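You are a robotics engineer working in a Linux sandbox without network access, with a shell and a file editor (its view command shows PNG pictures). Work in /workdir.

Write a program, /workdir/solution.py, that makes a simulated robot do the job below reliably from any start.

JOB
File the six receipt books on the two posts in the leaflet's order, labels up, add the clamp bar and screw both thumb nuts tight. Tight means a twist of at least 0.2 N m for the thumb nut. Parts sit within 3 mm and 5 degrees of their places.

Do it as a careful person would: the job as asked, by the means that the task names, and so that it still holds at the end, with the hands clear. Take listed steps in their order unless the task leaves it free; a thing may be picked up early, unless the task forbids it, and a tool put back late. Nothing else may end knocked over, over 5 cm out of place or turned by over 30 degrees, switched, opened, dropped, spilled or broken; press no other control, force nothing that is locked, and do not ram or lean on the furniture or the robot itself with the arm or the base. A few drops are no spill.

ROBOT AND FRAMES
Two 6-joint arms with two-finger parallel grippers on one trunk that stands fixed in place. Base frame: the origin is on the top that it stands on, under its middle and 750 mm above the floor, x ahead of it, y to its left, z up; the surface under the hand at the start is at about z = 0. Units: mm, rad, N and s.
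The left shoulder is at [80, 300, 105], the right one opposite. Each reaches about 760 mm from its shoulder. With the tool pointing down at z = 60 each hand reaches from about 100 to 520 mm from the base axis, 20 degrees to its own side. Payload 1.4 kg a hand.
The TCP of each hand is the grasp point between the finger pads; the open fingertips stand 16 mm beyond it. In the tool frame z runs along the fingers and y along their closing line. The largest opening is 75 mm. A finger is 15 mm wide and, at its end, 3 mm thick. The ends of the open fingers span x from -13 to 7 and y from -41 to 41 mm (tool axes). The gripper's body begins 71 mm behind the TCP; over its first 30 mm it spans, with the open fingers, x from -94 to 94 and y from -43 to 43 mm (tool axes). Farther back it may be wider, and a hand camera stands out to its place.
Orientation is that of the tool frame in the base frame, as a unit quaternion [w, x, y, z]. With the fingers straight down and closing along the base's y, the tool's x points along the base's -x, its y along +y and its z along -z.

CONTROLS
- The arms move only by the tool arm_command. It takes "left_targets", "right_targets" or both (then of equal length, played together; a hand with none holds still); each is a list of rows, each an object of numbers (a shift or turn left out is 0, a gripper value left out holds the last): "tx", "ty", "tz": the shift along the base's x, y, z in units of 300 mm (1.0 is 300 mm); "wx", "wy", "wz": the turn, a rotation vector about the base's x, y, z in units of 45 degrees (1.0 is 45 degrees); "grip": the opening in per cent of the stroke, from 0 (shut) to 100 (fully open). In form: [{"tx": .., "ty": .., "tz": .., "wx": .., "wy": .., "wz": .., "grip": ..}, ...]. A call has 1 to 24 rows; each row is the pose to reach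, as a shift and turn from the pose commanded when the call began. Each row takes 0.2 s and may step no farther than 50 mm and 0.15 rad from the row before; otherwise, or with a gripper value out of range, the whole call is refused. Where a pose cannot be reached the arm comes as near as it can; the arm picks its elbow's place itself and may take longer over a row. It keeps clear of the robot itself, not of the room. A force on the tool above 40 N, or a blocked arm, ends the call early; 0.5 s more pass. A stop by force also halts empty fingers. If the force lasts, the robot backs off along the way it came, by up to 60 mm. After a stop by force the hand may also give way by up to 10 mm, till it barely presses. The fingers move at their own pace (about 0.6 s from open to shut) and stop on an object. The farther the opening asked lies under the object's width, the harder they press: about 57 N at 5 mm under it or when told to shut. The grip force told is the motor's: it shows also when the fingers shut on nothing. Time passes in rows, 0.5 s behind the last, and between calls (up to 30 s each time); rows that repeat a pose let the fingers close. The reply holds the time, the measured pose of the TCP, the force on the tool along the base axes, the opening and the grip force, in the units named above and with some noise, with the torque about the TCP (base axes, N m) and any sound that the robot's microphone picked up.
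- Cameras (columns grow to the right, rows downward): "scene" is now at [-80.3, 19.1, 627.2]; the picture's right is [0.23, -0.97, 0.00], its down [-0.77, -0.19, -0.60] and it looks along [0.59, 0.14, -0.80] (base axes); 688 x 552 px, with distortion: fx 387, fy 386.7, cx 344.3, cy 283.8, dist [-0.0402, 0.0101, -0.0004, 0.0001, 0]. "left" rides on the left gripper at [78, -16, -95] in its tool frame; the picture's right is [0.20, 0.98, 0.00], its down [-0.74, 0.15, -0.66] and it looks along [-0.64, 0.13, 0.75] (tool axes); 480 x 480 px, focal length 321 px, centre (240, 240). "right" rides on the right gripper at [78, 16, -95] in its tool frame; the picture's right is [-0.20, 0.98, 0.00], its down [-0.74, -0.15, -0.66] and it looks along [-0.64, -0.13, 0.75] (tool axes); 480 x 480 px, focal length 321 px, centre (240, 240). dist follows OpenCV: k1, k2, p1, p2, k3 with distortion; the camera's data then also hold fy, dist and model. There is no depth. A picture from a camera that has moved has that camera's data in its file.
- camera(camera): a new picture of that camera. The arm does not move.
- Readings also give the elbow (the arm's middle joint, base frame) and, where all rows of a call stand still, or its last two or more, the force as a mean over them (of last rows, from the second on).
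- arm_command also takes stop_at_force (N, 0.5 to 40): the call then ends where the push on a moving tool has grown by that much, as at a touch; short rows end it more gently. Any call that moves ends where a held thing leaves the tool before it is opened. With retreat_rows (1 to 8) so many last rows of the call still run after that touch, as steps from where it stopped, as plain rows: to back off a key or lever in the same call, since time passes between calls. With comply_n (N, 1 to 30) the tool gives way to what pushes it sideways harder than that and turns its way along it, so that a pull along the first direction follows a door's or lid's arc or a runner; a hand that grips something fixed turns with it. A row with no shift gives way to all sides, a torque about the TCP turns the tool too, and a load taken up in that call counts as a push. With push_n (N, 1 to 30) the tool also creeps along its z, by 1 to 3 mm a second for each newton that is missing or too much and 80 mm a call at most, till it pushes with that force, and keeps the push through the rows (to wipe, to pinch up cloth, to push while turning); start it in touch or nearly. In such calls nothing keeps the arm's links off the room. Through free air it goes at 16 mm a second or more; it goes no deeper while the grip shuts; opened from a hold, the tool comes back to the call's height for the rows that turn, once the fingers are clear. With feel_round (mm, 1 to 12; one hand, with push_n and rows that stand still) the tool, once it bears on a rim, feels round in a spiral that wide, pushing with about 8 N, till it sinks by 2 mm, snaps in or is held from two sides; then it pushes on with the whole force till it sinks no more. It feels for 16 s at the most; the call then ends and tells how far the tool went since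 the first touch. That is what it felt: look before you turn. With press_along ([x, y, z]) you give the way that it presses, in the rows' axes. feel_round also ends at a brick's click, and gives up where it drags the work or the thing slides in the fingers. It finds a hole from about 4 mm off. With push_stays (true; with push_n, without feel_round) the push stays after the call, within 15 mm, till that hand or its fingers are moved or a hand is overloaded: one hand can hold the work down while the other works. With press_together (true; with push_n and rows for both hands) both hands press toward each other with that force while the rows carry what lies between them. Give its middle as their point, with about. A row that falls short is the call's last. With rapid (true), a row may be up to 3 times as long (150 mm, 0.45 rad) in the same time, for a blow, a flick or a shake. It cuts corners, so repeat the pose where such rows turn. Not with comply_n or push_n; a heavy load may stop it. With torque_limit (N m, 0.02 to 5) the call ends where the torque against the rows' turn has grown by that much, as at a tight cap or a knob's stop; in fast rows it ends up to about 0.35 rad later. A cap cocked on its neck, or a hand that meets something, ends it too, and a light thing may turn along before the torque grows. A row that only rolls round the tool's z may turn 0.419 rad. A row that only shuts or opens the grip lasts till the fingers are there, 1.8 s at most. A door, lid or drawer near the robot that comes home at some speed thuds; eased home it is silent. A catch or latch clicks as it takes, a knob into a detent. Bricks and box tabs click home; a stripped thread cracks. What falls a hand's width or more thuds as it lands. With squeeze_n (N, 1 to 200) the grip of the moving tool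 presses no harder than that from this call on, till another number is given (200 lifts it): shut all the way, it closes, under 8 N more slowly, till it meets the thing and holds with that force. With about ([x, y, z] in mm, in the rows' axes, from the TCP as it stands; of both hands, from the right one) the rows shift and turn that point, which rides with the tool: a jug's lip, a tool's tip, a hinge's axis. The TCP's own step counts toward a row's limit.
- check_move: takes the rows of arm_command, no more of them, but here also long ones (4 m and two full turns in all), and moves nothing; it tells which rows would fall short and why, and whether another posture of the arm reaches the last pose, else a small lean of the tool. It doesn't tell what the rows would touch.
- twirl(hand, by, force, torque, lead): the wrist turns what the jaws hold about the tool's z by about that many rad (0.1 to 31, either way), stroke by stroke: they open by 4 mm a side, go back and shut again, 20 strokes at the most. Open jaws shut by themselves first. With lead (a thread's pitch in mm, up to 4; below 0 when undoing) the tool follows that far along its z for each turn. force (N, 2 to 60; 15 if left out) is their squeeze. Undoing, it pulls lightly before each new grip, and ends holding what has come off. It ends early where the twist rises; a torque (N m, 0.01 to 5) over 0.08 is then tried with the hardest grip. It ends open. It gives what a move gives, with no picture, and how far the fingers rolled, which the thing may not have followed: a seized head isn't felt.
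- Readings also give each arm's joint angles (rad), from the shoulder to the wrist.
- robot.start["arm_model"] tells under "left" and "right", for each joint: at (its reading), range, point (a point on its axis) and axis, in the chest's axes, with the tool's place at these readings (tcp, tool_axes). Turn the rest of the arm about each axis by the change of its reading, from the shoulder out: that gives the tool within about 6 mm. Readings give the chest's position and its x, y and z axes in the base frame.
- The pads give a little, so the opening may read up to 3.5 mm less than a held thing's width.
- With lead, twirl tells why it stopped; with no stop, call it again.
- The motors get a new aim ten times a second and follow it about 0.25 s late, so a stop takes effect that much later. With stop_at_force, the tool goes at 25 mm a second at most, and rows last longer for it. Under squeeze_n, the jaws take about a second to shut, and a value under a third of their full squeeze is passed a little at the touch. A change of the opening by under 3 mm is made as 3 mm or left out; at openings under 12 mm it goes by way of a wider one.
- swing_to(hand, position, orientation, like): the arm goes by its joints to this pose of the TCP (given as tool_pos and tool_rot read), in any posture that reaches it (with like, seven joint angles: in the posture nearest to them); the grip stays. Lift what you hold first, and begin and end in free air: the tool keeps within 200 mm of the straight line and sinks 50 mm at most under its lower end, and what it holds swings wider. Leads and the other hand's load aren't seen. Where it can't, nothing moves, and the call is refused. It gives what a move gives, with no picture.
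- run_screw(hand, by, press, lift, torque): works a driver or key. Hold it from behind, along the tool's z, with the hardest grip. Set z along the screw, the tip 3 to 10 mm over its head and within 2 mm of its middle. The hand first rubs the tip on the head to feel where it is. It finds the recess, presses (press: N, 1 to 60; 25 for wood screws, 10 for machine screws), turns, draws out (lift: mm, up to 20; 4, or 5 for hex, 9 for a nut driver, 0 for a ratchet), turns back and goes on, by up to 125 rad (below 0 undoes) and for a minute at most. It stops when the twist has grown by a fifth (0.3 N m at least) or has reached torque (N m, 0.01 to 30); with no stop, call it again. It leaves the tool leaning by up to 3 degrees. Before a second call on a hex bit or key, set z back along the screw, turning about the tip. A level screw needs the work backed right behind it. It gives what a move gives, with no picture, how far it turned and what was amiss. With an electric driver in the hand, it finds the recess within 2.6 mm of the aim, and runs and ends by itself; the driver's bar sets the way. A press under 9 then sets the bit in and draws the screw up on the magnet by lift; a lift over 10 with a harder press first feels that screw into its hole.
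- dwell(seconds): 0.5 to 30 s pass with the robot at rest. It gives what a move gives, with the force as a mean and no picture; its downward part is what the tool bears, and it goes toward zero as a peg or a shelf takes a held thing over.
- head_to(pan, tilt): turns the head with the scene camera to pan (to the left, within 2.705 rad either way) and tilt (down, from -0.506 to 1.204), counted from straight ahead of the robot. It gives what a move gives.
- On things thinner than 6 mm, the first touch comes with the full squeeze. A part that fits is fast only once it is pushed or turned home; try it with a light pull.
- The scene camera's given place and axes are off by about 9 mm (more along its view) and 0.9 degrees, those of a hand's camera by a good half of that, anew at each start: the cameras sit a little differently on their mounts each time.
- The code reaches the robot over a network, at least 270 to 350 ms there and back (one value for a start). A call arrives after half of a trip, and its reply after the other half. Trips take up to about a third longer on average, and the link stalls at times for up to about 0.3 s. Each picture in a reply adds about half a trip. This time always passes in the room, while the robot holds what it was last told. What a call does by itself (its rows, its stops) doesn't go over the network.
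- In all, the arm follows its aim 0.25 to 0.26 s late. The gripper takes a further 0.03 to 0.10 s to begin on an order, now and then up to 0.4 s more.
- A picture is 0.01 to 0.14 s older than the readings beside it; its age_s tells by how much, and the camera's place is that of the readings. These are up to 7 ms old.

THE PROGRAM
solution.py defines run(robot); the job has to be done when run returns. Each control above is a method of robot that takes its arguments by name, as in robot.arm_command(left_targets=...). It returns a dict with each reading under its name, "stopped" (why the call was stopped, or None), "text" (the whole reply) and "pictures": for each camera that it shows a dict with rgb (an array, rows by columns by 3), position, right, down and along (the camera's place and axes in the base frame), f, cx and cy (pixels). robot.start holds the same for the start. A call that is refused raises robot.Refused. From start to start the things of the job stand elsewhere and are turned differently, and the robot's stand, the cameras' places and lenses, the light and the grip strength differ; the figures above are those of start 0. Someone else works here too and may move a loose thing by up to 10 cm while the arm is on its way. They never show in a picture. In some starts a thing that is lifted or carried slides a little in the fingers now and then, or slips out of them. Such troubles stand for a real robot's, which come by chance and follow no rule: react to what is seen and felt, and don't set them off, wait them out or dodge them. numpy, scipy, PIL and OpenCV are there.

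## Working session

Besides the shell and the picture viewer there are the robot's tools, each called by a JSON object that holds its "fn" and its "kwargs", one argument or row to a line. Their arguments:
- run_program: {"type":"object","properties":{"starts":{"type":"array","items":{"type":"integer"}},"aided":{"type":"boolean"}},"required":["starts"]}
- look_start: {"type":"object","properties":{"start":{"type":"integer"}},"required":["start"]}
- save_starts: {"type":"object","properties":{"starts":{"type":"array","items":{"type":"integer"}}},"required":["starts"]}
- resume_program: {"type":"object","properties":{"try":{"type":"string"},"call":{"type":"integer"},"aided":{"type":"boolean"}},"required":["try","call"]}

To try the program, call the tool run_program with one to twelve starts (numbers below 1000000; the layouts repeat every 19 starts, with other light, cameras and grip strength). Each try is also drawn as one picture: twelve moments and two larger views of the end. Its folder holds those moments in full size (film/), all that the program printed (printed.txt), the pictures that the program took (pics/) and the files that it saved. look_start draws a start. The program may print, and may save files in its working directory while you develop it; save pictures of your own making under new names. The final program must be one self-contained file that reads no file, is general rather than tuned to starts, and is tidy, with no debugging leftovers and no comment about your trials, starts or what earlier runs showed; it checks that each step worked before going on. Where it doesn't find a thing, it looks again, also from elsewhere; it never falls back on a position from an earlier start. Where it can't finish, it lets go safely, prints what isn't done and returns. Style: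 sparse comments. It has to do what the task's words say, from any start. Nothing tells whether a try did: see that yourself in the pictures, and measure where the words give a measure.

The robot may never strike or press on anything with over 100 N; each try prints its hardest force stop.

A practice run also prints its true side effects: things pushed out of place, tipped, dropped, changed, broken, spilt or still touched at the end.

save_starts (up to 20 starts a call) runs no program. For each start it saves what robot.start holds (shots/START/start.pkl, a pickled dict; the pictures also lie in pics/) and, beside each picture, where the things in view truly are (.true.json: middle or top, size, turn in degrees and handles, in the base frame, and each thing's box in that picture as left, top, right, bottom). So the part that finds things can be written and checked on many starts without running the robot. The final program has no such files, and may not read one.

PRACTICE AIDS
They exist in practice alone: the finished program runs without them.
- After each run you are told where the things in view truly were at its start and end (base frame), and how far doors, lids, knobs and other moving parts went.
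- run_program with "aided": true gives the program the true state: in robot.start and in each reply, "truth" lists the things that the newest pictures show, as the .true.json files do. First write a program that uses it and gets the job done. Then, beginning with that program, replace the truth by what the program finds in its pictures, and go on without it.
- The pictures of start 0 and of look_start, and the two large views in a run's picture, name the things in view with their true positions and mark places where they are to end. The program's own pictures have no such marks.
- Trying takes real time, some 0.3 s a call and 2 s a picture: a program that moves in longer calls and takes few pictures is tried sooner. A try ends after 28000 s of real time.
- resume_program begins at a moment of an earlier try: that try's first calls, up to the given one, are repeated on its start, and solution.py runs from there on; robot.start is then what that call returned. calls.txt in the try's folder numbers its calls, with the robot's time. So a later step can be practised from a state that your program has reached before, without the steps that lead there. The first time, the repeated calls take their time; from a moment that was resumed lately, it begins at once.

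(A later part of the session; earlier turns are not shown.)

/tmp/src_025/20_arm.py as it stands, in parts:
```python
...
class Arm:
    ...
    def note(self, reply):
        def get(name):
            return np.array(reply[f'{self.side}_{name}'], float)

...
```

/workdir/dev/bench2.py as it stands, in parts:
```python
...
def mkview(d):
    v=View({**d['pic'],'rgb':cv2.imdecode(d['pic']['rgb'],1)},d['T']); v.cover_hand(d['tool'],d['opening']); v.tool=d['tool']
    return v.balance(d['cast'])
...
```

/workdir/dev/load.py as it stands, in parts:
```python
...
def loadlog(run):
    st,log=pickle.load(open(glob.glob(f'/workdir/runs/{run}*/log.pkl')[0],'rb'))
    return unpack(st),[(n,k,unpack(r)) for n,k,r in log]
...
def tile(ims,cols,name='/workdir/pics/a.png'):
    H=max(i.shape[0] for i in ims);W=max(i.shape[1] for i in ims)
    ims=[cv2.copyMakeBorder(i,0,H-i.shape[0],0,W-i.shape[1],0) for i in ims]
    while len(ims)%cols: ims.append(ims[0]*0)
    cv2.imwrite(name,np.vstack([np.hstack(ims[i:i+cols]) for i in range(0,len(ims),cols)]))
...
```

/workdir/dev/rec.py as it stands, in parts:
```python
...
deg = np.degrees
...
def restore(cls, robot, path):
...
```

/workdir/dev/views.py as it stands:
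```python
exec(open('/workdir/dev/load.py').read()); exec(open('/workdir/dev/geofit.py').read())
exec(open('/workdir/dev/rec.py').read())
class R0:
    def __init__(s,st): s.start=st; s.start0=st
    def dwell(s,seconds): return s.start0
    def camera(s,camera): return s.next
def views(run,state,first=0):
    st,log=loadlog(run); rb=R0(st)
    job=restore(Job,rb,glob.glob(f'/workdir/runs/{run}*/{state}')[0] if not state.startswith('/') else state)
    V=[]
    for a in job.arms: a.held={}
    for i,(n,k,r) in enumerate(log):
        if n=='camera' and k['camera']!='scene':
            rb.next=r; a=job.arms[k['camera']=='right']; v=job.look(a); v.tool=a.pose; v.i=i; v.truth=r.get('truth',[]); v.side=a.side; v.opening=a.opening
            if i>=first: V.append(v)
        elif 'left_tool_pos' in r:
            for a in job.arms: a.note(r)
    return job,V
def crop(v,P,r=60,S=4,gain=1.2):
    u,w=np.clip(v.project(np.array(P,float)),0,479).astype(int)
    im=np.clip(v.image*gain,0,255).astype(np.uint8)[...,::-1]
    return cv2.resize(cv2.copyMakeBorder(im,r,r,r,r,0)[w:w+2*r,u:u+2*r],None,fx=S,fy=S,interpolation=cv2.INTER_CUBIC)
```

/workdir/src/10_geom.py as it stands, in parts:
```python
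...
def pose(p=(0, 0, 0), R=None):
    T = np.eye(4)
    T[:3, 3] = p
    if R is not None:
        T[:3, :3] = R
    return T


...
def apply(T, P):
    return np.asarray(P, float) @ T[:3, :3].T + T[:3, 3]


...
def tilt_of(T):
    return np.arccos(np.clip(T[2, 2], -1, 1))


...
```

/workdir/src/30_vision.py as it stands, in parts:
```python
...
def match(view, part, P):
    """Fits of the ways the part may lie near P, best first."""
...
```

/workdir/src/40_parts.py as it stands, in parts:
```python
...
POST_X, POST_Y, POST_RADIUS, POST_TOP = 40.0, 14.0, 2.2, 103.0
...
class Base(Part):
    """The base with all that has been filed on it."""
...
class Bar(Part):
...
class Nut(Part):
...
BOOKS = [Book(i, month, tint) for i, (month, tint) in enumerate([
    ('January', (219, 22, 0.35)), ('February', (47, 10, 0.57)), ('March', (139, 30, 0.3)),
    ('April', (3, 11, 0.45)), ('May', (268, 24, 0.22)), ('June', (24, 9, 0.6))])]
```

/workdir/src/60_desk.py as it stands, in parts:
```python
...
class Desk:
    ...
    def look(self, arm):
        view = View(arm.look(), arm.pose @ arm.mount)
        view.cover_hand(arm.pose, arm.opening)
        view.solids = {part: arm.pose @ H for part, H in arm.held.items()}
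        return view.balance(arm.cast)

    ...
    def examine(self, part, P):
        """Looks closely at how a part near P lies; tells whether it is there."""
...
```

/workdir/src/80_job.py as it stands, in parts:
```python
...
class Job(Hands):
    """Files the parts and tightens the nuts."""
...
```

```bash
cd /workdir; sed -n '/TRUTH first thumb nut (\[423.0, -130.0/,+14p' runs/026_start229/debug.txt | head -30 | cut -c1-200; echo; sed -n '/ 356  760.7/,$p' runs/026_start232/debug.txt | cut -c1-200 | head -70; ls runs/026_start232
```

```text
  74  155.4 TRUTH first thumb nut ([423.0, -130.0, 20.0], -179.0, 90) seen 89 (426.3,-122.4,20.1) yaw 1.4 up [  1.38 -57.28]
  77  165.6 first thumb nut right 11.4 [-10.49   0.    13.23] [ 0.95  0.   -0.3 ] RELAY
  79  171.6    refit first thumb nut 0.45 89 [ 0.4  0.7 10.1 -2.7 -0.1  0.8]
  79  171.6 FAILED first thumb nut it is not where it was
  89  194.3    examine first thumb nut [ 426.59 -132.33   20.15] 
        0.64 (425.7,-122.0,20.9) yaw 1.1 up [  1.08 -57.28] 
        0.38 (409.7,-148.0,12.3) yaw -94.3 up [-57.03  -2.02] 
        0.36 (409.9,-147.2,11.5) yaw -87.9 up [-57.04  -2.64] 
        0.32 (426.1,-140.1,20.8) yaw -176.7 up [-3.79 57.02]
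  89  194.3 TRUTH first thumb nut ([423.0, -130.0, 20.0], -179.0, 90) seen 90 (425.7,-122.0,20.9) yaw 1.1 up [  1.08 -57.28]
  92  203.8 first thumb nut right 9.9 [-10.5   -0.    13.21] [ 0.95 -0.   -0.3 ] RELAY
  94  209.8    refit first thumb nut 0.47 89 [ 2.3 -0.1 10.4 -3.5 -0.1  0.3]
  94  209.8 FAILED first thumb nut it is not where it was
 104  232.5    examine first thumb nut [ 425.87 -131.92   20.98] 
        0.36 (426.7,-142.3,20.3) yaw -179.0 up [-0.99 57.28] 
 112  255.1 TRUTH first thumb nut ([423.0, -130.0, 20.0], -179.0, 90) seen 90 (426.9,-122.1,19.9) yaw 1.0 up [  1.06 -57.28]
 115  264.8 first thumb nut right 9.1 [-10.5    0.    13.21] [ 0.95 -0.   -0.3 ] RELAY
 117  270.9    refit first thumb nut 0.44 88 [-0.5 -0.9  8.8 -2.4 -0.   0.1]
 117  270.9 FAILED first thumb nut it is not where it was
 127  293.6    examine first thumb nut [ 427.05 -131.98   19.98] 
        0.62 (426.1,-122.3,20.3) yaw 1.2 up [  1.22 -57.28] 
        0.36 (411.1,-145.4,8.6) yaw -85.8 up [-56.91  -3.25] 
        0.35 (411.0,-146.0,9.3) yaw -85.2 up [-56.88  -2.88] 
        0.32 (427.7,-139.0,18.5) yaw -178.5 up [-1.59 57.27]
 127  293.6 TRUTH first thumb nut ([423.0, -130.0, 20.0], -179.0, 90) seen 89 (426.1,-122.3,20.3) yaw 1.2 up [  1.22 -57.28]
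 130  303.4 first thumb nut right 11.3 [-10.49  -0.    13.24] [ 0.95  0.   -0.3 ] RELAY
 132  309.5    refit first thumb nut 0.43 89 [ 0.1  0.8 13.1 -2.9 -0.1  0.2]
 132  309.5 FAILED first thumb nut it is not where it was
 132  309.5 RESULT first thumb nut 35 0 False
 132  309.5 CHECKPOINT 132 

 356  760.7    examine clamp bar [292.87 118.3   10.39] 
        0.63 (290.9,120.5,-0.4) yaw 0.6 up [-0.07 -0.07] 
        0.63 (290.9,120.5,-0.4) yaw 0.6 up [-0.07 -0.05] 
        0.63 (290.9,120.5,-0.4) yaw 0.6 up [-0.06 -0.06] 
        0.41 (289.4,130.9,12.7) yaw 0.5 up [  0.75 -56.38]
 356  760.7 TRUTH clamp bar ([291.0, 121.0, 10.0], 1.0, 0) seen 0 (290.9,120.5,-0.4) yaw 0.6 up [-0.07 -0.07]
 356  760.7 clamp bar right 2.5 [-5.47  0.   25.2 ] [ 0.34  0.   -0.94] direct
 361  779.6    refit clamp bar 0.82 144 [ 2.6  0.4  0.1  1.3 -1.2  0.1]
 363  781.4    refit clamp bar 0.75 136 [-0.5 -0.4  0.6 -0.2  0.2  0.1]
 367  791.1    at grasp [ 0.5  0.2  0.7  0.1  0.  -0.1]
 368  793.1    opening 12.4 33.8
 369  795.3 FAILED clamp bar stopped in row 4 (right hand): the held thing left the tool; the commanded pose is now the measured one
 380  822.4    examine clamp bar [291.69 116.43   8.14] 
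        0.69 (287.6,117.2,-0.5) yaw 6.5 up [-0.38  1.09] 
        0.69 (287.5,117.2,-0.5) yaw 6.5 up [-0.37  1.09] 
        0.68 (287.5,117.2,-0.3) yaw 6.5 up [-0.3   1.04] 
        0.68 (287.5,117.2,-0.3) yaw 6.5 up [-0.3   1.05]
 380  822.4 TRUTH clamp bar ([287.0, 118.0, 10.0], 7.0, 0) seen 1 (287.6,117.2,-0.5) yaw 6.5 up [-0.38  1.09]
 380  822.4 clamp bar right 2.5 [-5.47  0.   25.2 ] [ 0.34  0.   -0.94] direct
 385  841.3    refit clamp bar 0.74 144 [ 2.5  0.8  0.3  2.3 -0.9  0.4]
 387  843.1    refit clamp bar 0.75 136 [-0.7 -0.3  0.6  0.1  0.4  0. ]
 391  852.9    at grasp [-0.2 -1.  -1.5 -0.3 -0.1  0. ]
 392  855.0    opening 12.4 33.0
 394  856.7    hold 0.58 117 [10.1 -0.9 23.3 -0.2 -4.4  0.3] 13.2 0.1 0.0
 394  856.7 FAILED clamp bar it slipped
 405  883.5    examine clamp bar [279.89 111.25  19.63] 
        0.46 (275.5,123.5,9.0) yaw 6.1 up [  6.01 -56.81] 
        0.46 (275.5,123.9,10.7) yaw 6.2 up [  6.17 -56.79] 
        0.40 (267.2,122.9,10.7) yaw 6.2 up [  6.09 -56.75] 
        0.40 (259.3,121.8,10.4) yaw 6.0 up [  5.78 -56.69]
 405  883.5 TRUTH clamp bar ([285.0, 113.0, 10.0], 6.0, 0) seen 94 (275.5,123.5,9.0) yaw 6.1 up [  6.01 -56.81]
 418  893.0 clamp bar left 4.6 [-32.  16.   2.] [ 0. -1. -0.] RELAY
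 420  903.3    refit clamp bar 0.64 124 [12.1  1.9  1.8  5.  -1.6 -0.5]
 422  905.5    refit clamp bar 0.51 113 [-3.4 -2.   5.2  3.   0.8  0.2]
 426  915.7    at grasp [ 0.4  1.3  0.8 -0.1  0.  -0. ]
 427  917.2    opening 0.0 1.4
 429  918.9    hold 0.59 79 [ -0.1  -5.2  24.1   1.5 -12.4   2. ] 0.0 1.4 0.0
 429  918.9 FAILED clamp bar it slipped
 439  942.1    examine clamp bar [281.92 111.9   18.47] 
        0.47 (287.0,124.3,7.4) yaw 6.2 up [  6.02 -56.68] 
        0.41 (274.2,123.6,10.3) yaw 6.5 up [  6.38 -56.73] 
        0.39 (288.1,117.9,7.9) yaw 9.6 up [-1.05 -7.45] 
        0.38 (270.2,123.0,10.1) yaw 6.4 up [  6.28 -56.75]
 439  942.1 TRUTH clamp bar ([287.0, 113.0, 10.0], 6.0, 0) seen 96 (287.0,124.3,7.4) yaw 6.2 up [  6.02 -56.68]
 452  951.2 clamp bar left 4.6 [-32.  16.   2.] [ 0. -1. -0.] RELAY
 454  961.4    refit clamp bar 0.59 113 [-0.1  1.2  7.3  4.2  1.7  0.3]
 456  963.3    refit clamp bar 0.56 113 [-2.4 -2.4  2.7  2.6 -0.3 -0.3]
 460  973.0    at grasp [-0.8 -0.  -0.3 -0.1  0.1 -0.2]
 461  974.8    opening 0.0 1.3
 463  976.4    hold 0.52 86 [  2.8  -7.   21.7   2.3 -14.6   1.8] 0.0 1.3 0.0
 463  976.4 FAILED clamp bar it slipped
 463  976.4 RESULT clamp bar 90 0 False
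 463  976.4 CHECKPOINT 463 
 468  988.5 END
calls.txt
debug.txt
film
film.png
log.pkl
pics
printed.txt
solution.py
state_131.pkl
state_244.pkl
state_320.pkl
state_42.pkl
state_463.pkl
```

```bash
cd /workdir; cat > /tmp/v1.py <<'E'
exec(open('/workdir/dev/views.py').read())
job,V=views('026_start232','state_320.pkl',370)
ims=[]
for v in V:
    t=[t for t in v.truth if 'bar' in t['name']]
    print(v.i,v.side,v.eye, t and (t[0]['centre'],t[0]['yaw'],t[0]['tilt']))
    if t and 395<v.i<440: ims.append(crop(v,t[0]['centre'],140,2))
job,V=views('026_start229','state_132.pkl',60)
for v in V:
    if 60<v.i<95:
        print(v.i,v.side,v.eye); ims.append(crop(v,[423,-130,20],56,5))
tile(ims,4)
E
python3 /tmp/v1.py
```

```text
377 left [225.92  94.86 178.54] ([287.0, 118.0, 10.0], 7.0, 0)
379 left [271.9  181.73 171.62] ([287.0, 118.0, 10.0], 7.0, 0)
384 right [150.89 124.83 144.83] ([287.0, 118.0, 10.0], 7.0, 0)
386 right [162.08 124.88 117.38] ([287.0, 118.0, 10.0], 7.0, 0)
393 right [172.85 123.67 117.67] ([285.0, 113.0, 10.0], 6.0, 0)
402 left [213.53  94.68 188.96] ([285.0, 113.0, 10.0], 6.0, 0)
404 left [261.65 175.37 185.88] ([285.0, 113.0, 10.0], 6.0, 0)
419 left [167.19  79.67 185.5 ] ([285.0, 113.0, 10.0], 6.0, 0)
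421 left [178.49  71.51 139.93] ([285.0, 113.0, 10.0], 6.0, 0)
428 left [176.2   66.46 149.17] ([287.0, 113.0, 10.0], 6.0, 0)
436 left [215.73  91.91 183.98] ([287.0, 113.0, 10.0], 6.0, 0)
438 left [263.19 177.69 183.78] ([287.0, 113.0, 10.0], 6.0, 0)
453 left [182.7   74.45 181.74] ([287.0, 113.0, 10.0], 6.0, 0)
455 left [186.67  67.62 151.75] ([287.0, 113.0, 10.0], 6.0, 0)
462 left [183.73  65.61 155.55] ([287.0, 113.0, 10.0], 6.0, 0)
71 right [ 383.18 -231.57  128.47]
73 right [334.68 -88.14 132.05]
78 right [ 441.11 -106.93  207.7 ]
86 right [ 380.77 -227.29  135.62]
88 right [329.25 -84.2  139.36]
93 right [ 442.18 -106.34  208.52]
```

View /workdir/pics/a.png

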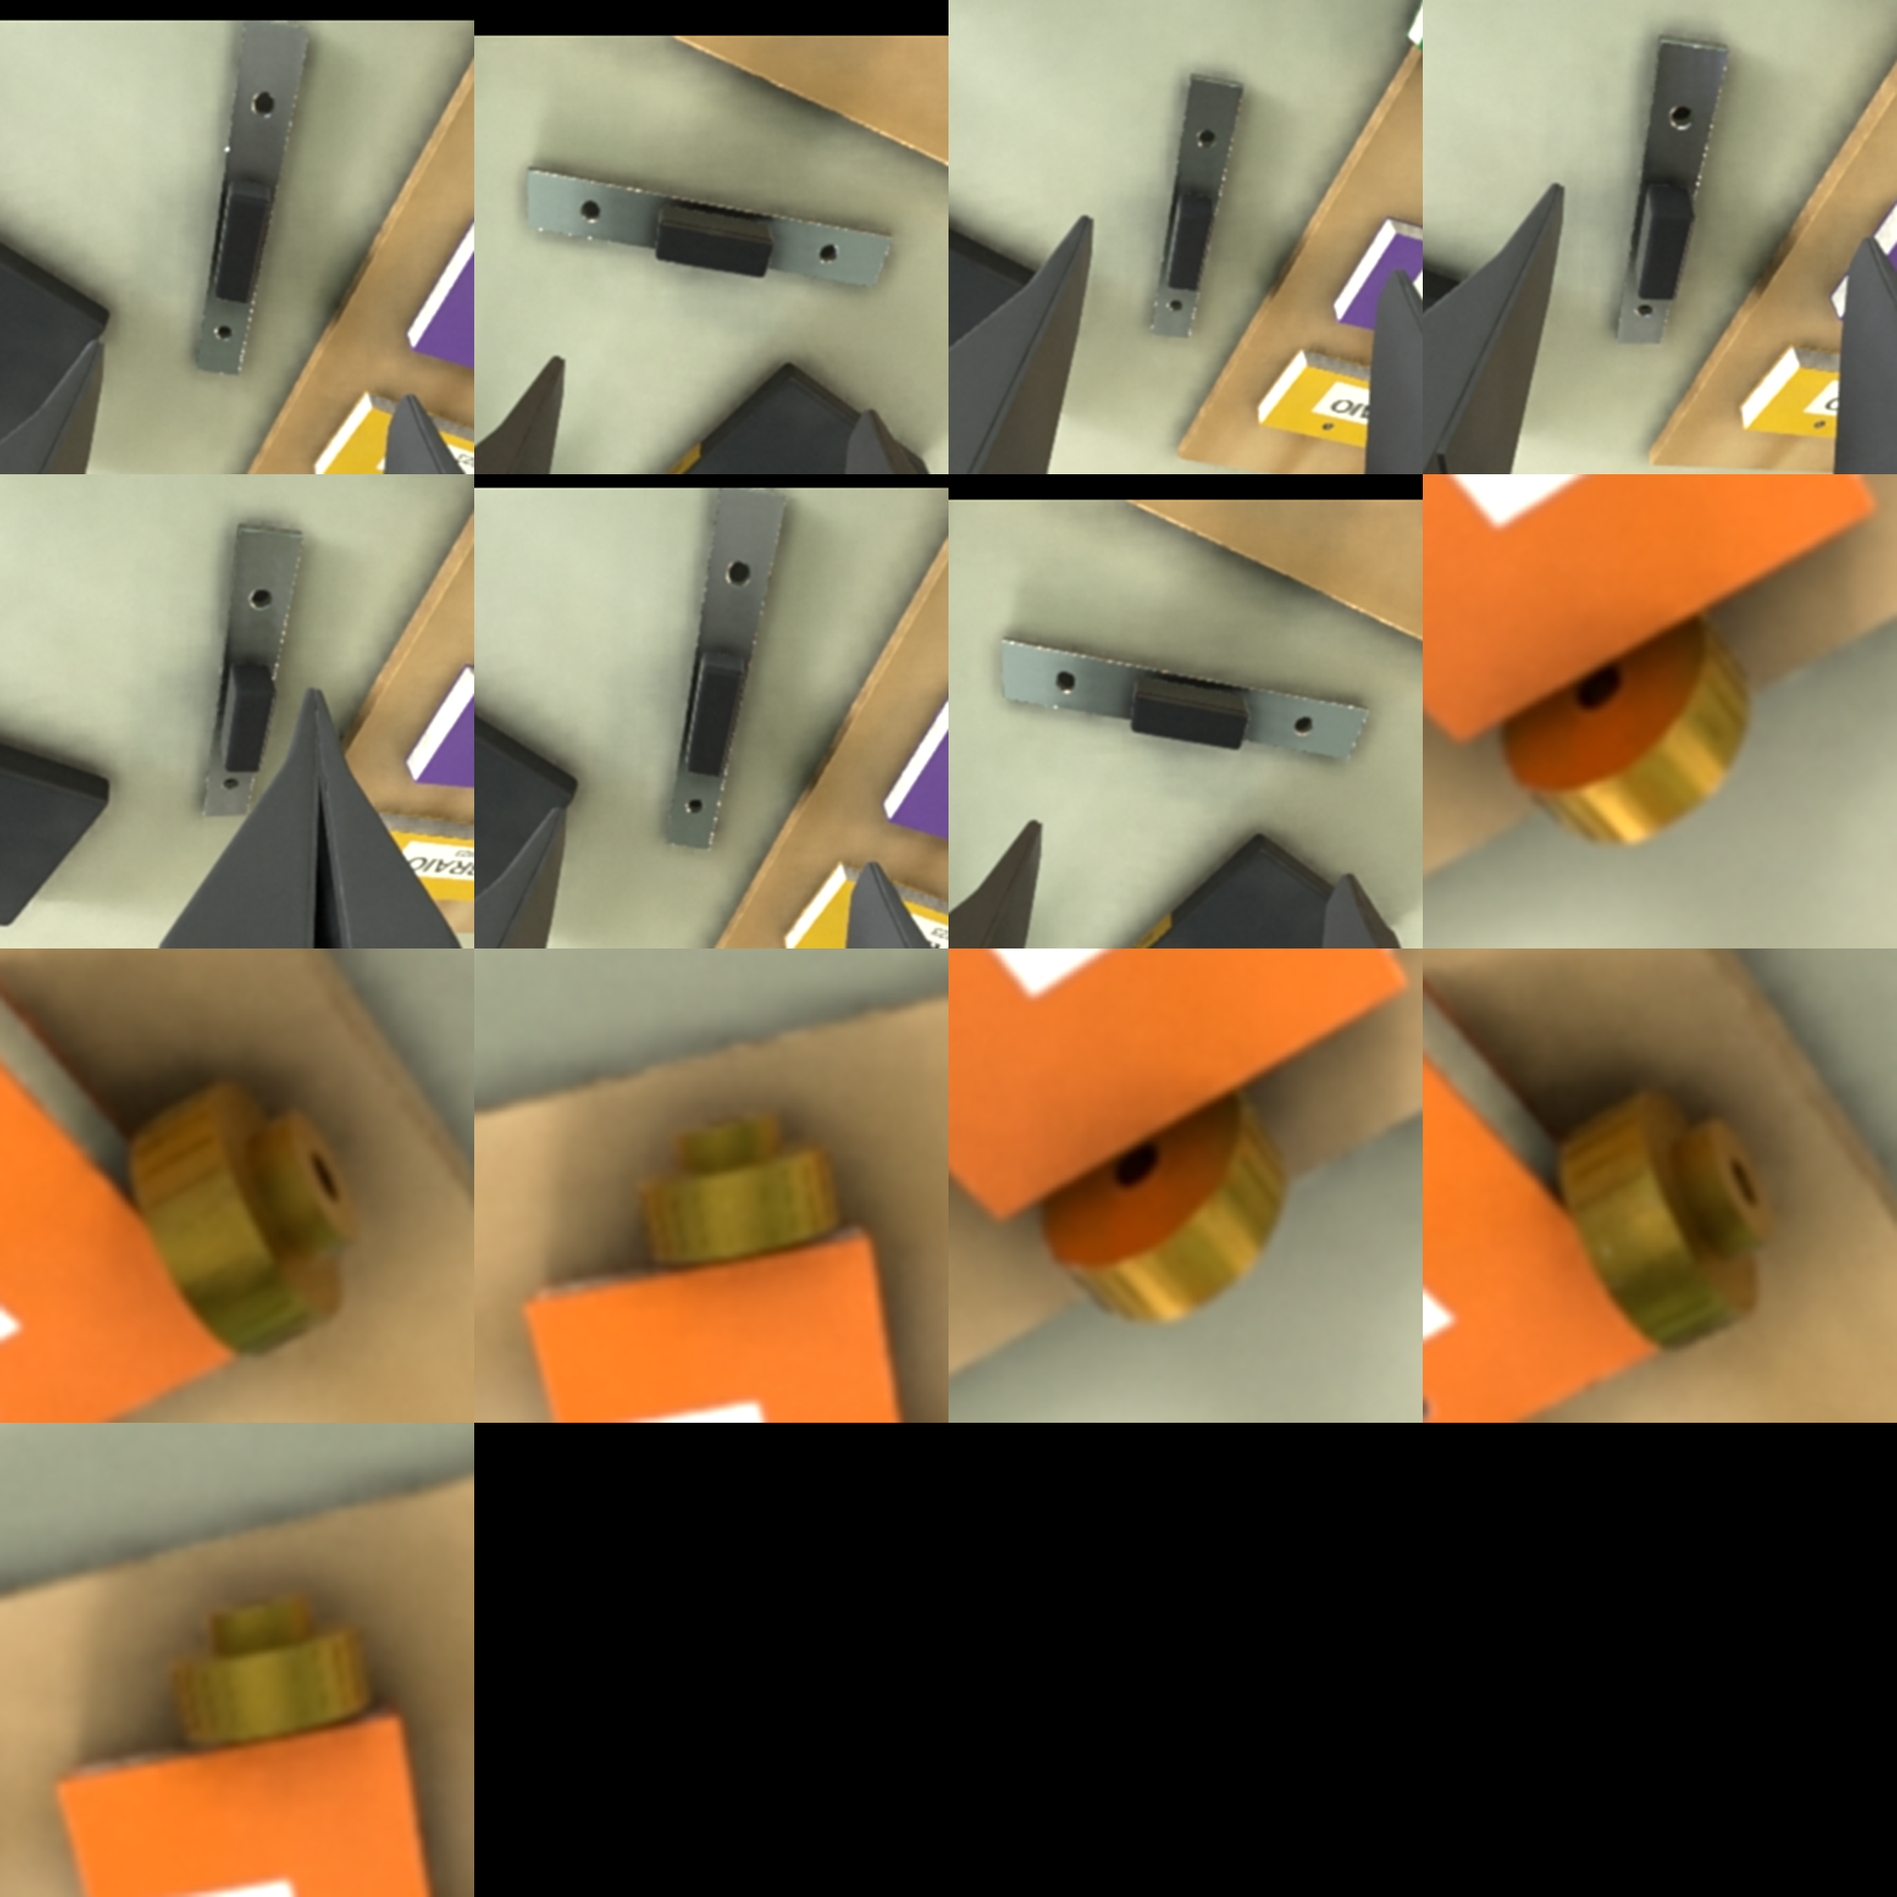

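```bash
cd /workdir; cat dev/bench2.py dev/truth.py dev/ed.py; ls runs; grep -h "refit .* thumb" runs/026*/debug.txt | awk '{gsub(/[\[\]]/," "); print $7, $11}' | python3 -c "
import sys,numpy as np
a=np.loadtxt(sys.stdin); print(len(a)); print(np.percentile(a,[1,5,25,50,75,95,99],axis=0).T)"; df -h /workdir | tail -1
```

```text
exec(open('/workdir/dev/load.py').read()); exec(open('/workdir/dev/geofit.py').read())
VERBOSE=False
def mkview(d):
    v=View({**d['pic'],'rgb':cv2.imdecode(d['pic']['rgb'],1)},d['T']); v.cover_hand(d['tool'],d['opening']); v.tool=d['tool']
    return v.balance(d['cast'])
def mkjob(d):
    job=Job.__new__(Job); job.base,job.bar=Base(),Bar(); job.nuts=[Nut('first',-POST_X),Nut('second',POST_X)]; job.parts=[*BOOKS,job.bar,*job.nuts]
    names={p.name:p for p in job.parts}; job.base.filed=[names[n] for n in d['filed']]; job.places={job.base:d['base']}; job.examined={job.base}
    return job,names[d['plan'][0]]
class A:
    squeeze=50;opening=0
def hold(job,part,d,H):
    a=A(); a.pose=d['tool']; a.held={part:H}; v=mkview(d); v.solids={part:a.pose@H}; job.look=lambda arm:v
    try: job.check_hold(a,part)
    except Failed: return None
    return a.held[part]
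import json,glob
def things(s):
    out={}
    for c in('scene','left','right'):
        for t in json.load(open(f'/workdir/shots/{s}/pics/000_{c}.true.json'))['things']:
            k=t['name']
            if k=='thumb nut':
                k='nut1' if 'nut1' not in out or out['nut1']['centre']==t['centre'] else 'nut2'
            out[k]=t
    return out
def sub(p, *pairs):
    s=open(p).read()
    for a,b in pairs:
        assert s.count(a)==1,(p,a,s.count(a))
        s=s.replace(a,b)
    open(p,'w').write(s)
def between(p,a,b,new):
    s=open(p).read(); i=s.index(a); j=s.index(b,i); open(p,'w').write(s[:i]+new+s[j:])
002_start1
003_start4
004_start6
005_start7
006_start19
006_start20
006_start21
006_start22
006_start23
006_start24
006_start25
006_start26
006_start27
006_start28
007_start19
008_start24
009_start19
010_start23
010_start25
010_start26
010_start30
010_start35
010_start36
011_start19
012_start19
013_start19
014_start19
015_start28
015_start38
016_start28
017_start28
018_start28
019_start28
020_start28
021_start28
022_start114
022_start121
022_start125
022_start131
023_start114
024_start28
025_start190
025_start191
025_start192
025_start193
025_start194
025_start196
025_start197
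025_start199
025_start201
025_start205
025_start206
025_start207
026_start228
026_start229
026_start230
026_start232
026_start234
026_start235
026_start237
026_start239
026_start240
026_start241
026_start244
026_start246
144
[[ 0.4443  0.63    0.83    0.875   0.91    0.95    0.9657]
 [-2.455  -1.     -0.3    -0.      0.625   3.8    10.271 ]]
/dev/vda        252G  6.5G   75G   8% /
```

```bash
cd /workdir; cat > dev/mkexam.py <<'E'
exec(open('/workdir/dev/views.py').read())
import os
out=[]
for d in sorted(glob.glob('/workdir/runs/02[2567]_*')):
    run=os.path.basename(d); states=sorted(glob.glob(d+'/state_*.pkl'),key=lambda p:int(p.split('_')[-1][:-4]))
    if not states: continue
    st,lg=loadlog(run); rb=R0(st); job=restore(Job,rb,states[0]); V={}
    for i,(n,k,r) in enumerate(lg):
        if n=='camera' and k['camera']!='scene':
            rb.next=r; a=job.arms[k['camera']=='right']; p=a.look()
            V[i]=dict(pic={**p,'rgb':cv2.imencode('.png',p['rgb'])[1]},T=a.pose@a.mount,tool=a.pose,opening=a.opening,cast=a.cast,truth=r.get('truth',[]),side=a.side)
        elif 'left_tool_pos' in r:
            for a in job.arms: a.note(r)
    last=0
    for l in open(d+'/debug.txt'):
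        m=re.match(r'\s*(\d+)\s+[\d.]+\s+examine (.*?) \[(.*?)\]',l)
        if m:
            n=int(m[1]); P=np.array(m[3].split(),float)
            ids=[i for i in V if max(last,n-14)<=i<n][-2:]; last=n
            if ids and n>int(states[0].split('_')[-1][:-4]):
                out.append(dict(run=run,n=n,name=m[2],P=P,views=[V[i] for i in ids if V[i]['side']==V[ids[-1]]['side']],places={p.name:T for p,T in job.places.items()}))
    print(run,len(out),flush=True)
pickle.dump(out,open('/tmp/exam.pkl','wb'))
E
time python3 dev/mkexam.py | tail -3; cat dev/geofit.py | head -40
```

```text
026_start241 349
026_start244 360
026_start246 373
def geofit(mk,g,obs,reach=3,iters=6,level=None):
    """obs: list of (views,T). mk(g)->part"""
    g=np.array(g,float);n=len(g)
    for it in range(iters):
        b=mk(g);F=[(T,[(v,)+find_edges(v,b,T,reach) for v in vs]) for vs,T in obs];g0=g.copy()
        def res(x):
            b=mk(x[:n]);r=[]
            for k,(T,fs) in enumerate(F):
                T1=moved(T,x[n+6*k:n+6+6*k])
                for v,E,e,nn,w in fs:
                    E1=b.outline(apply(inv(T),v.eye))
                    j=np.argmin(norm(E[:,None,:3]-E1[None,:,:3],axis=2)+5*norm(E[:,None,3:9]-E1[None,:,3:9],axis=2),1)
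                    P=E1[j,:3]+E1[j,3:6]*((E[:,:3]-E1[j,:3])*E1[j,3:6]).sum(1)[:,None]
                    r.append(((v.project(apply(T1,P))-e)*nn).sum(1)*np.sqrt(w))
            r.append((x[:n]-g0)*.3);r.append(x[n:]*.01)
            return np.concatenate(r)
        s=least_squares(res,np.r_[g,np.zeros(6*len(F))],loss='cauchy',f_scale=.5,x_scale='jac',max_nfev=8,diff_step=None);g=s.x[:n]
        obs=[(vs,moved(T,s.x[n+6*k:n+6+6*k])) for k,(vs,T) in enumerate(obs)];print(g,np.median(abs(s.fun)))
    return g,obs
def zoom(v,part,T,r=60,S=4):
    im=draw(v,part,T,S=S);u,w=((v.project(T[:3,3])+.5)*S).astype(int);R=r*S
    return cv2.copyMakeBorder(im,R,R,R,R,0)[max(w,0):max(w,0)+2*R,max(u,0):max(u,0)+2*R]
real	1m4.129s
user	1m1.682s
sys	0m1.317s
```

```bash
cd /workdir; cat > dev/exam.py <<'E'
exec(open('/workdir/dev/bench2.py').read())
import sys
EX=pickle.load(open('/tmp/exam.pkl','rb'))
def setup(d):
    job=Job.__new__(Job); job.base,job.bar=Base(),Bar(); job.nuts=[Nut('first',-POST_X),Nut('second',POST_X)]; job.parts=[*BOOKS,job.bar,*job.nuts]
    names={p.name:p for p in job.parts+[job.base]}; part=names[d['name']]
    job.places={job.base:d['places']['base']}; job.examined={job.base}; job.decoys=[]; job.last_seen={}; job.spots_seen=[]
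    views=[mkview(v) for v in d['views']]; job.views_of=lambda *a:views
    key=part.kind if isinstance(part,Nut) else part.name.split()[0].lower()
    ts=[t for v in d['views'] for t in v['truth'] if key in t['name']]
    t=min(ts,key=lambda t:norm(np.array(t['centre'])-d['P'])) if ts else None
    return job,part,views,t
if __name__=='__main__':
    kind=sys.argv[1]; sl=slice(int(sys.argv[2]),None,int(sys.argv[3])) if len(sys.argv)>2 else slice(None)
    for i,d in list(enumerate(EX))[sl]:
        if kind not in d['name']: continue
        job,part,views,t=setup(d); t0=time.process_time()
        best=[]; log=lambda *a: best.extend(a[3:])
        ok=job.examine(part,d['P']); dt=time.process_time()-t0
        s=f"{i:3d} {d['run']} {d['n']:4d} v{len(views)} {dt:4.1f}s "
        if t: s+=f"truth {t['centre']} {t['yaw']} {t['tilt']} d={norm(np.array(t['centre'][:2])-d['P'][:2]):.0f} "
        bad=''
        if ok:
            T=job.places[part]; c=apply(T,[0,0,10] if part is job.bar else [0,0,7.5] if isinstance(part,Nut) else [0,0,6])
            s+=f"seen {best[0].split()[0]} tilt {deg(tilt_of(T)):.0f}"
            if t: s+=f" err {c-t['centre']}"; bad='BAD' if norm(c-t['centre'])>8 or abs(deg(tilt_of(T))-t['tilt'])>12 else ''
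            else: bad='FALSE'
        else: s+=f"none {best and best[0].split()[0]}"; bad='MISS' if t and norm(np.array(t['centre'][:2])-d['P'][:2])<80 else ''
        print(s,bad,flush=True)
E
(python3 dev/exam.py bar 0 2 > /tmp/e0.txt & python3 dev/exam.py bar 1 2 > /tmp/e1.txt; wait); sort -n /tmp/e0.txt /tmp/e1.txt | cut -c1-170
```

```text
  0 022_start121  222 v2  2.4s truth [513.0, 130.0, 8.0] -109.0 99 d=56 seen 0.81 tilt 99 err [ 1.5   0.   -2.58] 
  1 022_start121  250 v2  1.5s truth [216.0, 11.0, 10.0] 177.0 0 d=12 none 0.35 MISS
  2 022_start121  257 v2  1.3s truth [250.0, -39.0, 10.0] 177.0 0 d=55 seen 0.50 tilt 1 err [ 1.99 -0.88  1.11] 
  3 022_start121  295 v2  2.1s truth [437.0, -35.0, 98.0] 176.0 0 d=1 seen 0.46 tilt 5 err [-16.22  -0.96 -72.7 ] BAD
 43 022_start131  342 v2  1.4s truth [480.0, 378.0, 18.0] -95.0 0 d=5 seen 0.78 tilt 2 err [-3.07 -1.83  5.09] 
 47 025_start190  255 v2  1.1s truth [452.0, 255.0, 17.0] -69.0 13 d=3 seen 0.76 tilt 12 err [-0.02  2.12  1.05] 
 51 025_start191  239 v2  1.4s truth [508.0, 277.0, 18.0] -93.0 0 d=6 seen 0.69 tilt 0 err [ 1.21 -0.32  0.51] 
 55 025_start192  266 v2  1.3s truth [455.0, 309.0, 16.0] 79.0 16 d=4 seen 0.77 tilt 15 err [-0.55  1.37  0.56] 
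 60 025_start193  289 v2  1.4s truth [442.0, 358.0, 18.0] -92.0 0 d=5 seen 0.76 tilt 0 err [-0.32  0.98  0.5 ] 
 68 025_start194  249 v2  1.6s truth [457.0, 264.0, 17.0] 40.0 8 d=10 seen 0.73 tilt 7 err [ 0.77 -1.89  2.52] 
 72 025_start196  207 v2  1.4s truth [481.0, 184.0, 18.0] -92.0 0 d=6 seen 0.78 tilt 0 err [ 0.71  0.49 -0.56] 
 92 025_start197  229 v2  1.8s truth [513.0, 130.0, 8.0] -109.0 99 d=6 seen 0.88 tilt 100 err [ 0.55 -0.19 -1.26] 
 93 025_start197  257 v2  1.7s truth [222.0, 7.0, 10.0] 179.0 0 d=10 seen 0.65 tilt 0 err [-1.08 -1.4   2.37] 
 97 025_start199  214 v2  1.3s truth [440.0, 350.0, 18.0] -90.0 0 d=6 seen 0.72 tilt 0 err [ 1.89 -0.29  0.08] 
113 025_start205  240 v2  1.3s truth [508.0, 413.0, 18.0] -89.0 0 d=6 seen 0.80 tilt 1 err [ 1.73 -0.43  0.85] 
202 025_start207  251 v2  1.4s truth [480.0, 378.0, 18.0] -95.0 0 d=6 seen 0.81 tilt 1 err [ 1.05  0.67 -0.47] 
211 026_start228  161 v2  0.9s truth [452.0, 255.0, 17.0] -69.0 13 d=4 seen 0.75 tilt 12 err [-0.15  2.33 -0.49] 
212 026_start228  186 v2  1.8s truth [396.0, 208.0, 10.0] 11.0 0 d=8 seen 0.60 tilt 0 err [-0.12  2.7  -0.54] 
223 026_start229  188 v2  1.7s truth [508.0, 277.0, 18.0] -93.0 0 d=5 seen 0.71 tilt 0 err [ 1.54  0.34 -0.45] 
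224 026_start229  213 v2  1.1s truth [236.0, 63.0, 10.0] -55.0 0 d=5 seen 0.64 tilt 2 err [-1.25  0.3   1.29] 
232 026_start230  193 v2  1.3s truth [455.0, 309.0, 16.0] 79.0 16 d=4 seen 0.76 tilt 15 err [-0.46  1.41 -0.  ] 
233 026_start230  218 v2  0.7s truth [300.0, 42.0, 10.0] -3.0 0 d=73 seen 0.78 tilt 1 err [-0.44  1.16  0.92] 
246 026_start232  331 v2  1.2s truth [457.0, 264.0, 17.0] 40.0 8 d=3 seen 0.68 tilt 10 err [ 0.76 -2.37 -0.23] 
247 026_start232  356 v2  1.6s truth [291.0, 121.0, 10.0] 1.0 0 d=3 seen 0.63 tilt 0 err [-0.17 -0.47 -0.36] 
248 026_start232  380 v2  1.6s truth [287.0, 118.0, 10.0] 7.0 0 d=5 seen 0.69 tilt 1 err [ 0.46 -0.61 -0.49] 
249 026_start232  405 v2  1.4s truth [285.0, 113.0, 10.0] 6.0 0 d=5 seen 0.46 tilt 95 err [-8.47  0.63 -1.86] BAD
250 026_start232  439 v2  1.4s truth [287.0, 113.0, 10.0] 6.0 0 d=5 seen 0.46 tilt 96 err [ 1.09  1.46 -3.75] BAD
258 026_start234  202 v2  1.0s truth [481.0, 184.0, 18.0] -92.0 0 d=5 seen 0.75 tilt 1 err [-0.36 -0.13 -0.15] 
259 026_start234  228 v2  1.4s truth [198.0, 43.0, 10.0] -146.0 0 d=6 seen 0.70 tilt 1 err [0.24 0.01 1.27] 
266 026_start235  164 v2  1.0s truth [513.0, 130.0, 8.0] -109.0 99 d=5 seen 0.75 tilt 101 err [ 0.25 -0.74 -1.87] 
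267 026_start235  197 v2  1.4s truth [169.0, 20.0, 10.0] 116.0 0 d=11 seen 0.70 tilt 0 err [-1.48  0.32  3.19] 
268 026_start235  234 v2  1.5s truth [296.0, -121.0, 10.0] -1.0 0 d=1 seen 0.58 tilt 0 err [ 0.3  -1.54  0.52] 
275 026_start237  174 v2  0.9s truth [440.0, 350.0, 18.0] -90.0 0 d=8 seen 0.66 tilt 1 err [1.12 0.44 0.14] 
276 026_start237  201 v2  0.0s truth [177.0, 54.0, 8.0] 177.0 99 d=419 none [] 
277 026_start237  210 v2  0.5s truth [177.0, 54.0, 8.0] 177.0 99 d=1 none [] MISS
278 026_start237  220 v2  0.6s truth [177.0, 54.0, 8.0] 177.0 99 d=393 none 0.28 
279 026_start237  226 v2  1.0s truth [177.0, 54.0, 8.0] 177.0 99 d=14 none 0.29 MISS
280 026_start237  231 v2  0.6s truth [177.0, 54.0, 8.0] 177.0 99 d=54 seen 0.52 tilt 107 err [18.77  3.34  1.67] BAD
281 026_start237  249 v2  0.1s truth [177.0, 54.0, 8.0] 177.0 99 d=19 none [] MISS
282 026_start237  258 v2  0.5s truth [177.0, 54.0, 8.0] 177.0 99 d=1 none [] MISS
283 026_start237  267 v1  0.0s truth [177.0, 54.0, 8.0] 177.0 99 d=435 none [] 
284 026_start237  276 v2  1.0s truth [177.0, 54.0, 8.0] 177.0 99 d=14 none 0.32 MISS
285 026_start237  281 v2  0.8s truth [177.0, 54.0, 8.0] 177.0 99 d=54 seen 0.62 tilt 96 err [11.31 -1.29  2.13] BAD
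286 026_start237  306 v2  0.6s truth [177.0, 54.0, 8.0] 177.0 99 d=11 none [] MISS
287 026_start237  314 v2  0.0s truth [177.0, 54.0, 8.0] 177.0 99 d=428 none [] 
288 026_start237  322 v2  0.2s truth [177.0, 54.0, 8.0] 177.0 99 d=391 none [] 
289 026_start237  331 v2  1.0s truth [177.0, 54.0, 8.0] 177.0 99 d=14 none [] MISS
290 026_start237  336 v2  0.6s truth [177.0, 54.0, 8.0] 177.0 99 d=54 seen 0.53 tilt 96 err [26.83 -2.26  1.31] BAD
291 026_start237  358 v2  0.0s truth [177.0, 54.0, 8.0] 177.0 99 d=27 none [] MISS
292 026_start237  367 v2  0.5s truth [177.0, 54.0, 8.0] 177.0 99 d=1 none [] MISS
293 026_start237  377 v2  0.4s truth [177.0, 54.0, 8.0] 177.0 99 d=397 none 0.31 
294 026_start237  383 v2  0.9s truth [177.0, 54.0, 8.0] 177.0 99 d=14 none [] MISS
295 026_start237  388 v2  0.8s truth [177.0, 54.0, 8.0] 177.0 99 d=54 seen 0.60 tilt 97 err [12.23 -1.28 -0.08] BAD
305 026_start239  251 v2  0.6s truth [371.0, 278.0, 8.0] -1.0 99 d=18 seen 0.49 tilt 104 err [39.97 11.94 -0.15] BAD
306 026_start239  278 v2  2.0s truth [270.0, 241.0, 10.0] -45.0 0 d=7 seen 0.67 tilt 0 err [ 0.98 -0.06 -0.97] 
307 026_start239  303 v2  1.1s truth [245.0, 141.0, 10.0] -84.0 0 d=4 seen 0.68 tilt 1 err [ 0.61 -0.11 -0.42] 
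317 026_start240  209 v2  1.6s truth [491.0, 278.0, 15.0] -86.0 19 d=3 seen 0.79 tilt 19 err [1.03 0.54 0.15] 
318 026_start240  234 v2  0.3s truth [284.0, 98.0, 10.0] -84.0 180 d=9 seen 0.44 tilt 102 err [  6.91   2.75 -13.48] BAD
319 026_start240  252 v2  0.2s truth [284.0, 98.0, 10.0] -84.0 180 d=8 none [] MISS
320 026_start240  265 v2  0.3s truth [284.0, 98.0, 10.0] -84.0 180 d=260 none 0.39 
321 026_start240  272 v2  0.4s truth [284.0, 98.0, 10.0] -84.0 180 d=587 none 0.30 
322 026_start240  277 v2  0.2s truth [284.0, 98.0, 10.0] -84.0 180 d=47 none [] MISS
323 026_start240  281 v2  0.3s truth [284.0, 98.0, 10.0] -84.0 180 d=116 none 0.29 
324 026_start240  287 v2  0.0s truth [284.0, 98.0, 10.0] -84.0 180 d=143 none [] 
325 026_start240  294 v2  0.0s truth [284.0, 98.0, 10.0] -84.0 180 d=69 none [] MISS
326 026_start240  298 v2  0.3s truth [284.0, 98.0, 10.0] -84.0 180 d=108 seen 0.60 tilt 8 err [ 85.18 -34.07  10.19] BAD
327 026_start240  323 v2  0.0s truth [284.0, 98.0, 10.0] -84.0 180 d=109 none [] 
328 026_start240  330 v2  0.2s truth [284.0, 98.0, 10.0] -84.0 180 d=13 none [] MISS
329 026_start240  337 v2  0.6s truth [284.0, 98.0, 10.0] -84.0 180 d=587 none 0.31 
330 026_start240  342 v2  0.2s truth [284.0, 98.0, 10.0] -84.0 180 d=47 none [] MISS
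331 026_start240  346 v2  0.4s truth [284.0, 98.0, 10.0] -84.0 180 d=116 none 0.28 
332 026_start240  352 v2  0.0s truth [284.0, 98.0, 10.0] -84.0 180 d=143 none [] 
333 026_start240  359 v2  0.2s truth [284.0, 98.0, 10.0] -84.0 180 d=69 none [] MISS
334 026_start240  363 v2  0.6s truth [284.0, 98.0, 10.0] -84.0 180 d=108 seen 0.53 tilt 108 err [114.   -28.44   4.98] BAD
335 026_start240  386 v2  0.2s truth [284.0, 98.0, 10.0] -84.0 180 d=60 none [] MISS
336 026_start240  393 v2  0.2s truth [284.0, 98.0, 10.0] -84.0 180 d=8 seen 0.40 tilt 103 err [ 5.57  6.   -8.54] BAD
344 026_start241  191 v2  1.4s truth [499.0, 102.0, 16.0] -78.0 16 d=4 seen 0.79 tilt 15 err [ 1.29 -0.46 -1.31] 
345 026_start241  216 v2  1.3s truth [235.0, 59.0, 10.0] 6.0 0 d=5 seen 0.73 tilt 4 err [ 1.43 -0.21  1.44] 
357 026_start244  182 v2  1.3s truth [524.0, 151.0, 16.0] -95.0 20 d=3 seen 0.80 tilt 19 err [ 1.58 -1.39  0.05] 
358 026_start244  212 v2  0.6s truth [179.0, 42.0, 10.0] -90.0 0 d=5 seen 0.75 tilt 3 err [-1.05  3.04  2.18] 
366 026_start246  195 v2  1.4s truth [518.0, 391.0, 18.0] -99.0 0 d=5 seen 0.64 tilt 1 err [-0.67  0.38 -0.66] 
367 026_start246  223 v2  1.2s truth [177.0, 63.0, 8.0] 172.0 99 d=2 none [] MISS
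368 026_start246  234 v2  0.2s truth [177.0, 63.0, 8.0] 172.0 99 d=391 none [] 
369 026_start246  240 v2  0.6s truth [177.0, 63.0, 8.0] 172.0 99 d=548 none [] 
370 026_start246  248 v2  1.4s truth [177.0, 63.0, 8.0] 172.0 99 d=42 seen 0.52 tilt 106 err [-0.77 -1.67 -0.98] 
371 026_start246  280 v2  1.4s truth [255.0, 159.0, 10.0] 94.0 0 d=10 seen 0.61 tilt 2 err [-1.48 -0.81  0.78] 
```

```bash
cd /workdir; cat > /tmp/v2.py <<'E'
import sys; ids=list(map(int,sys.argv[1:]))
__name__='x'; exec(open('/workdir/dev/exam.py').read())
ims=[]
for i in ids:
    job,part,views,t=setup(EX[i])
    for v in views:
        im=np.clip(v.image*1.15,0,255).astype(np.uint8)[...,::-1].copy(); cv2.putText(im,str(i),(5,25),0,0.8,(0,0,255),2); ims.append(im)
tile(ims,4)
E
python3 /tmp/v2.py 305 277 285 367 318 326 1 249
```

```text
(no output)
```

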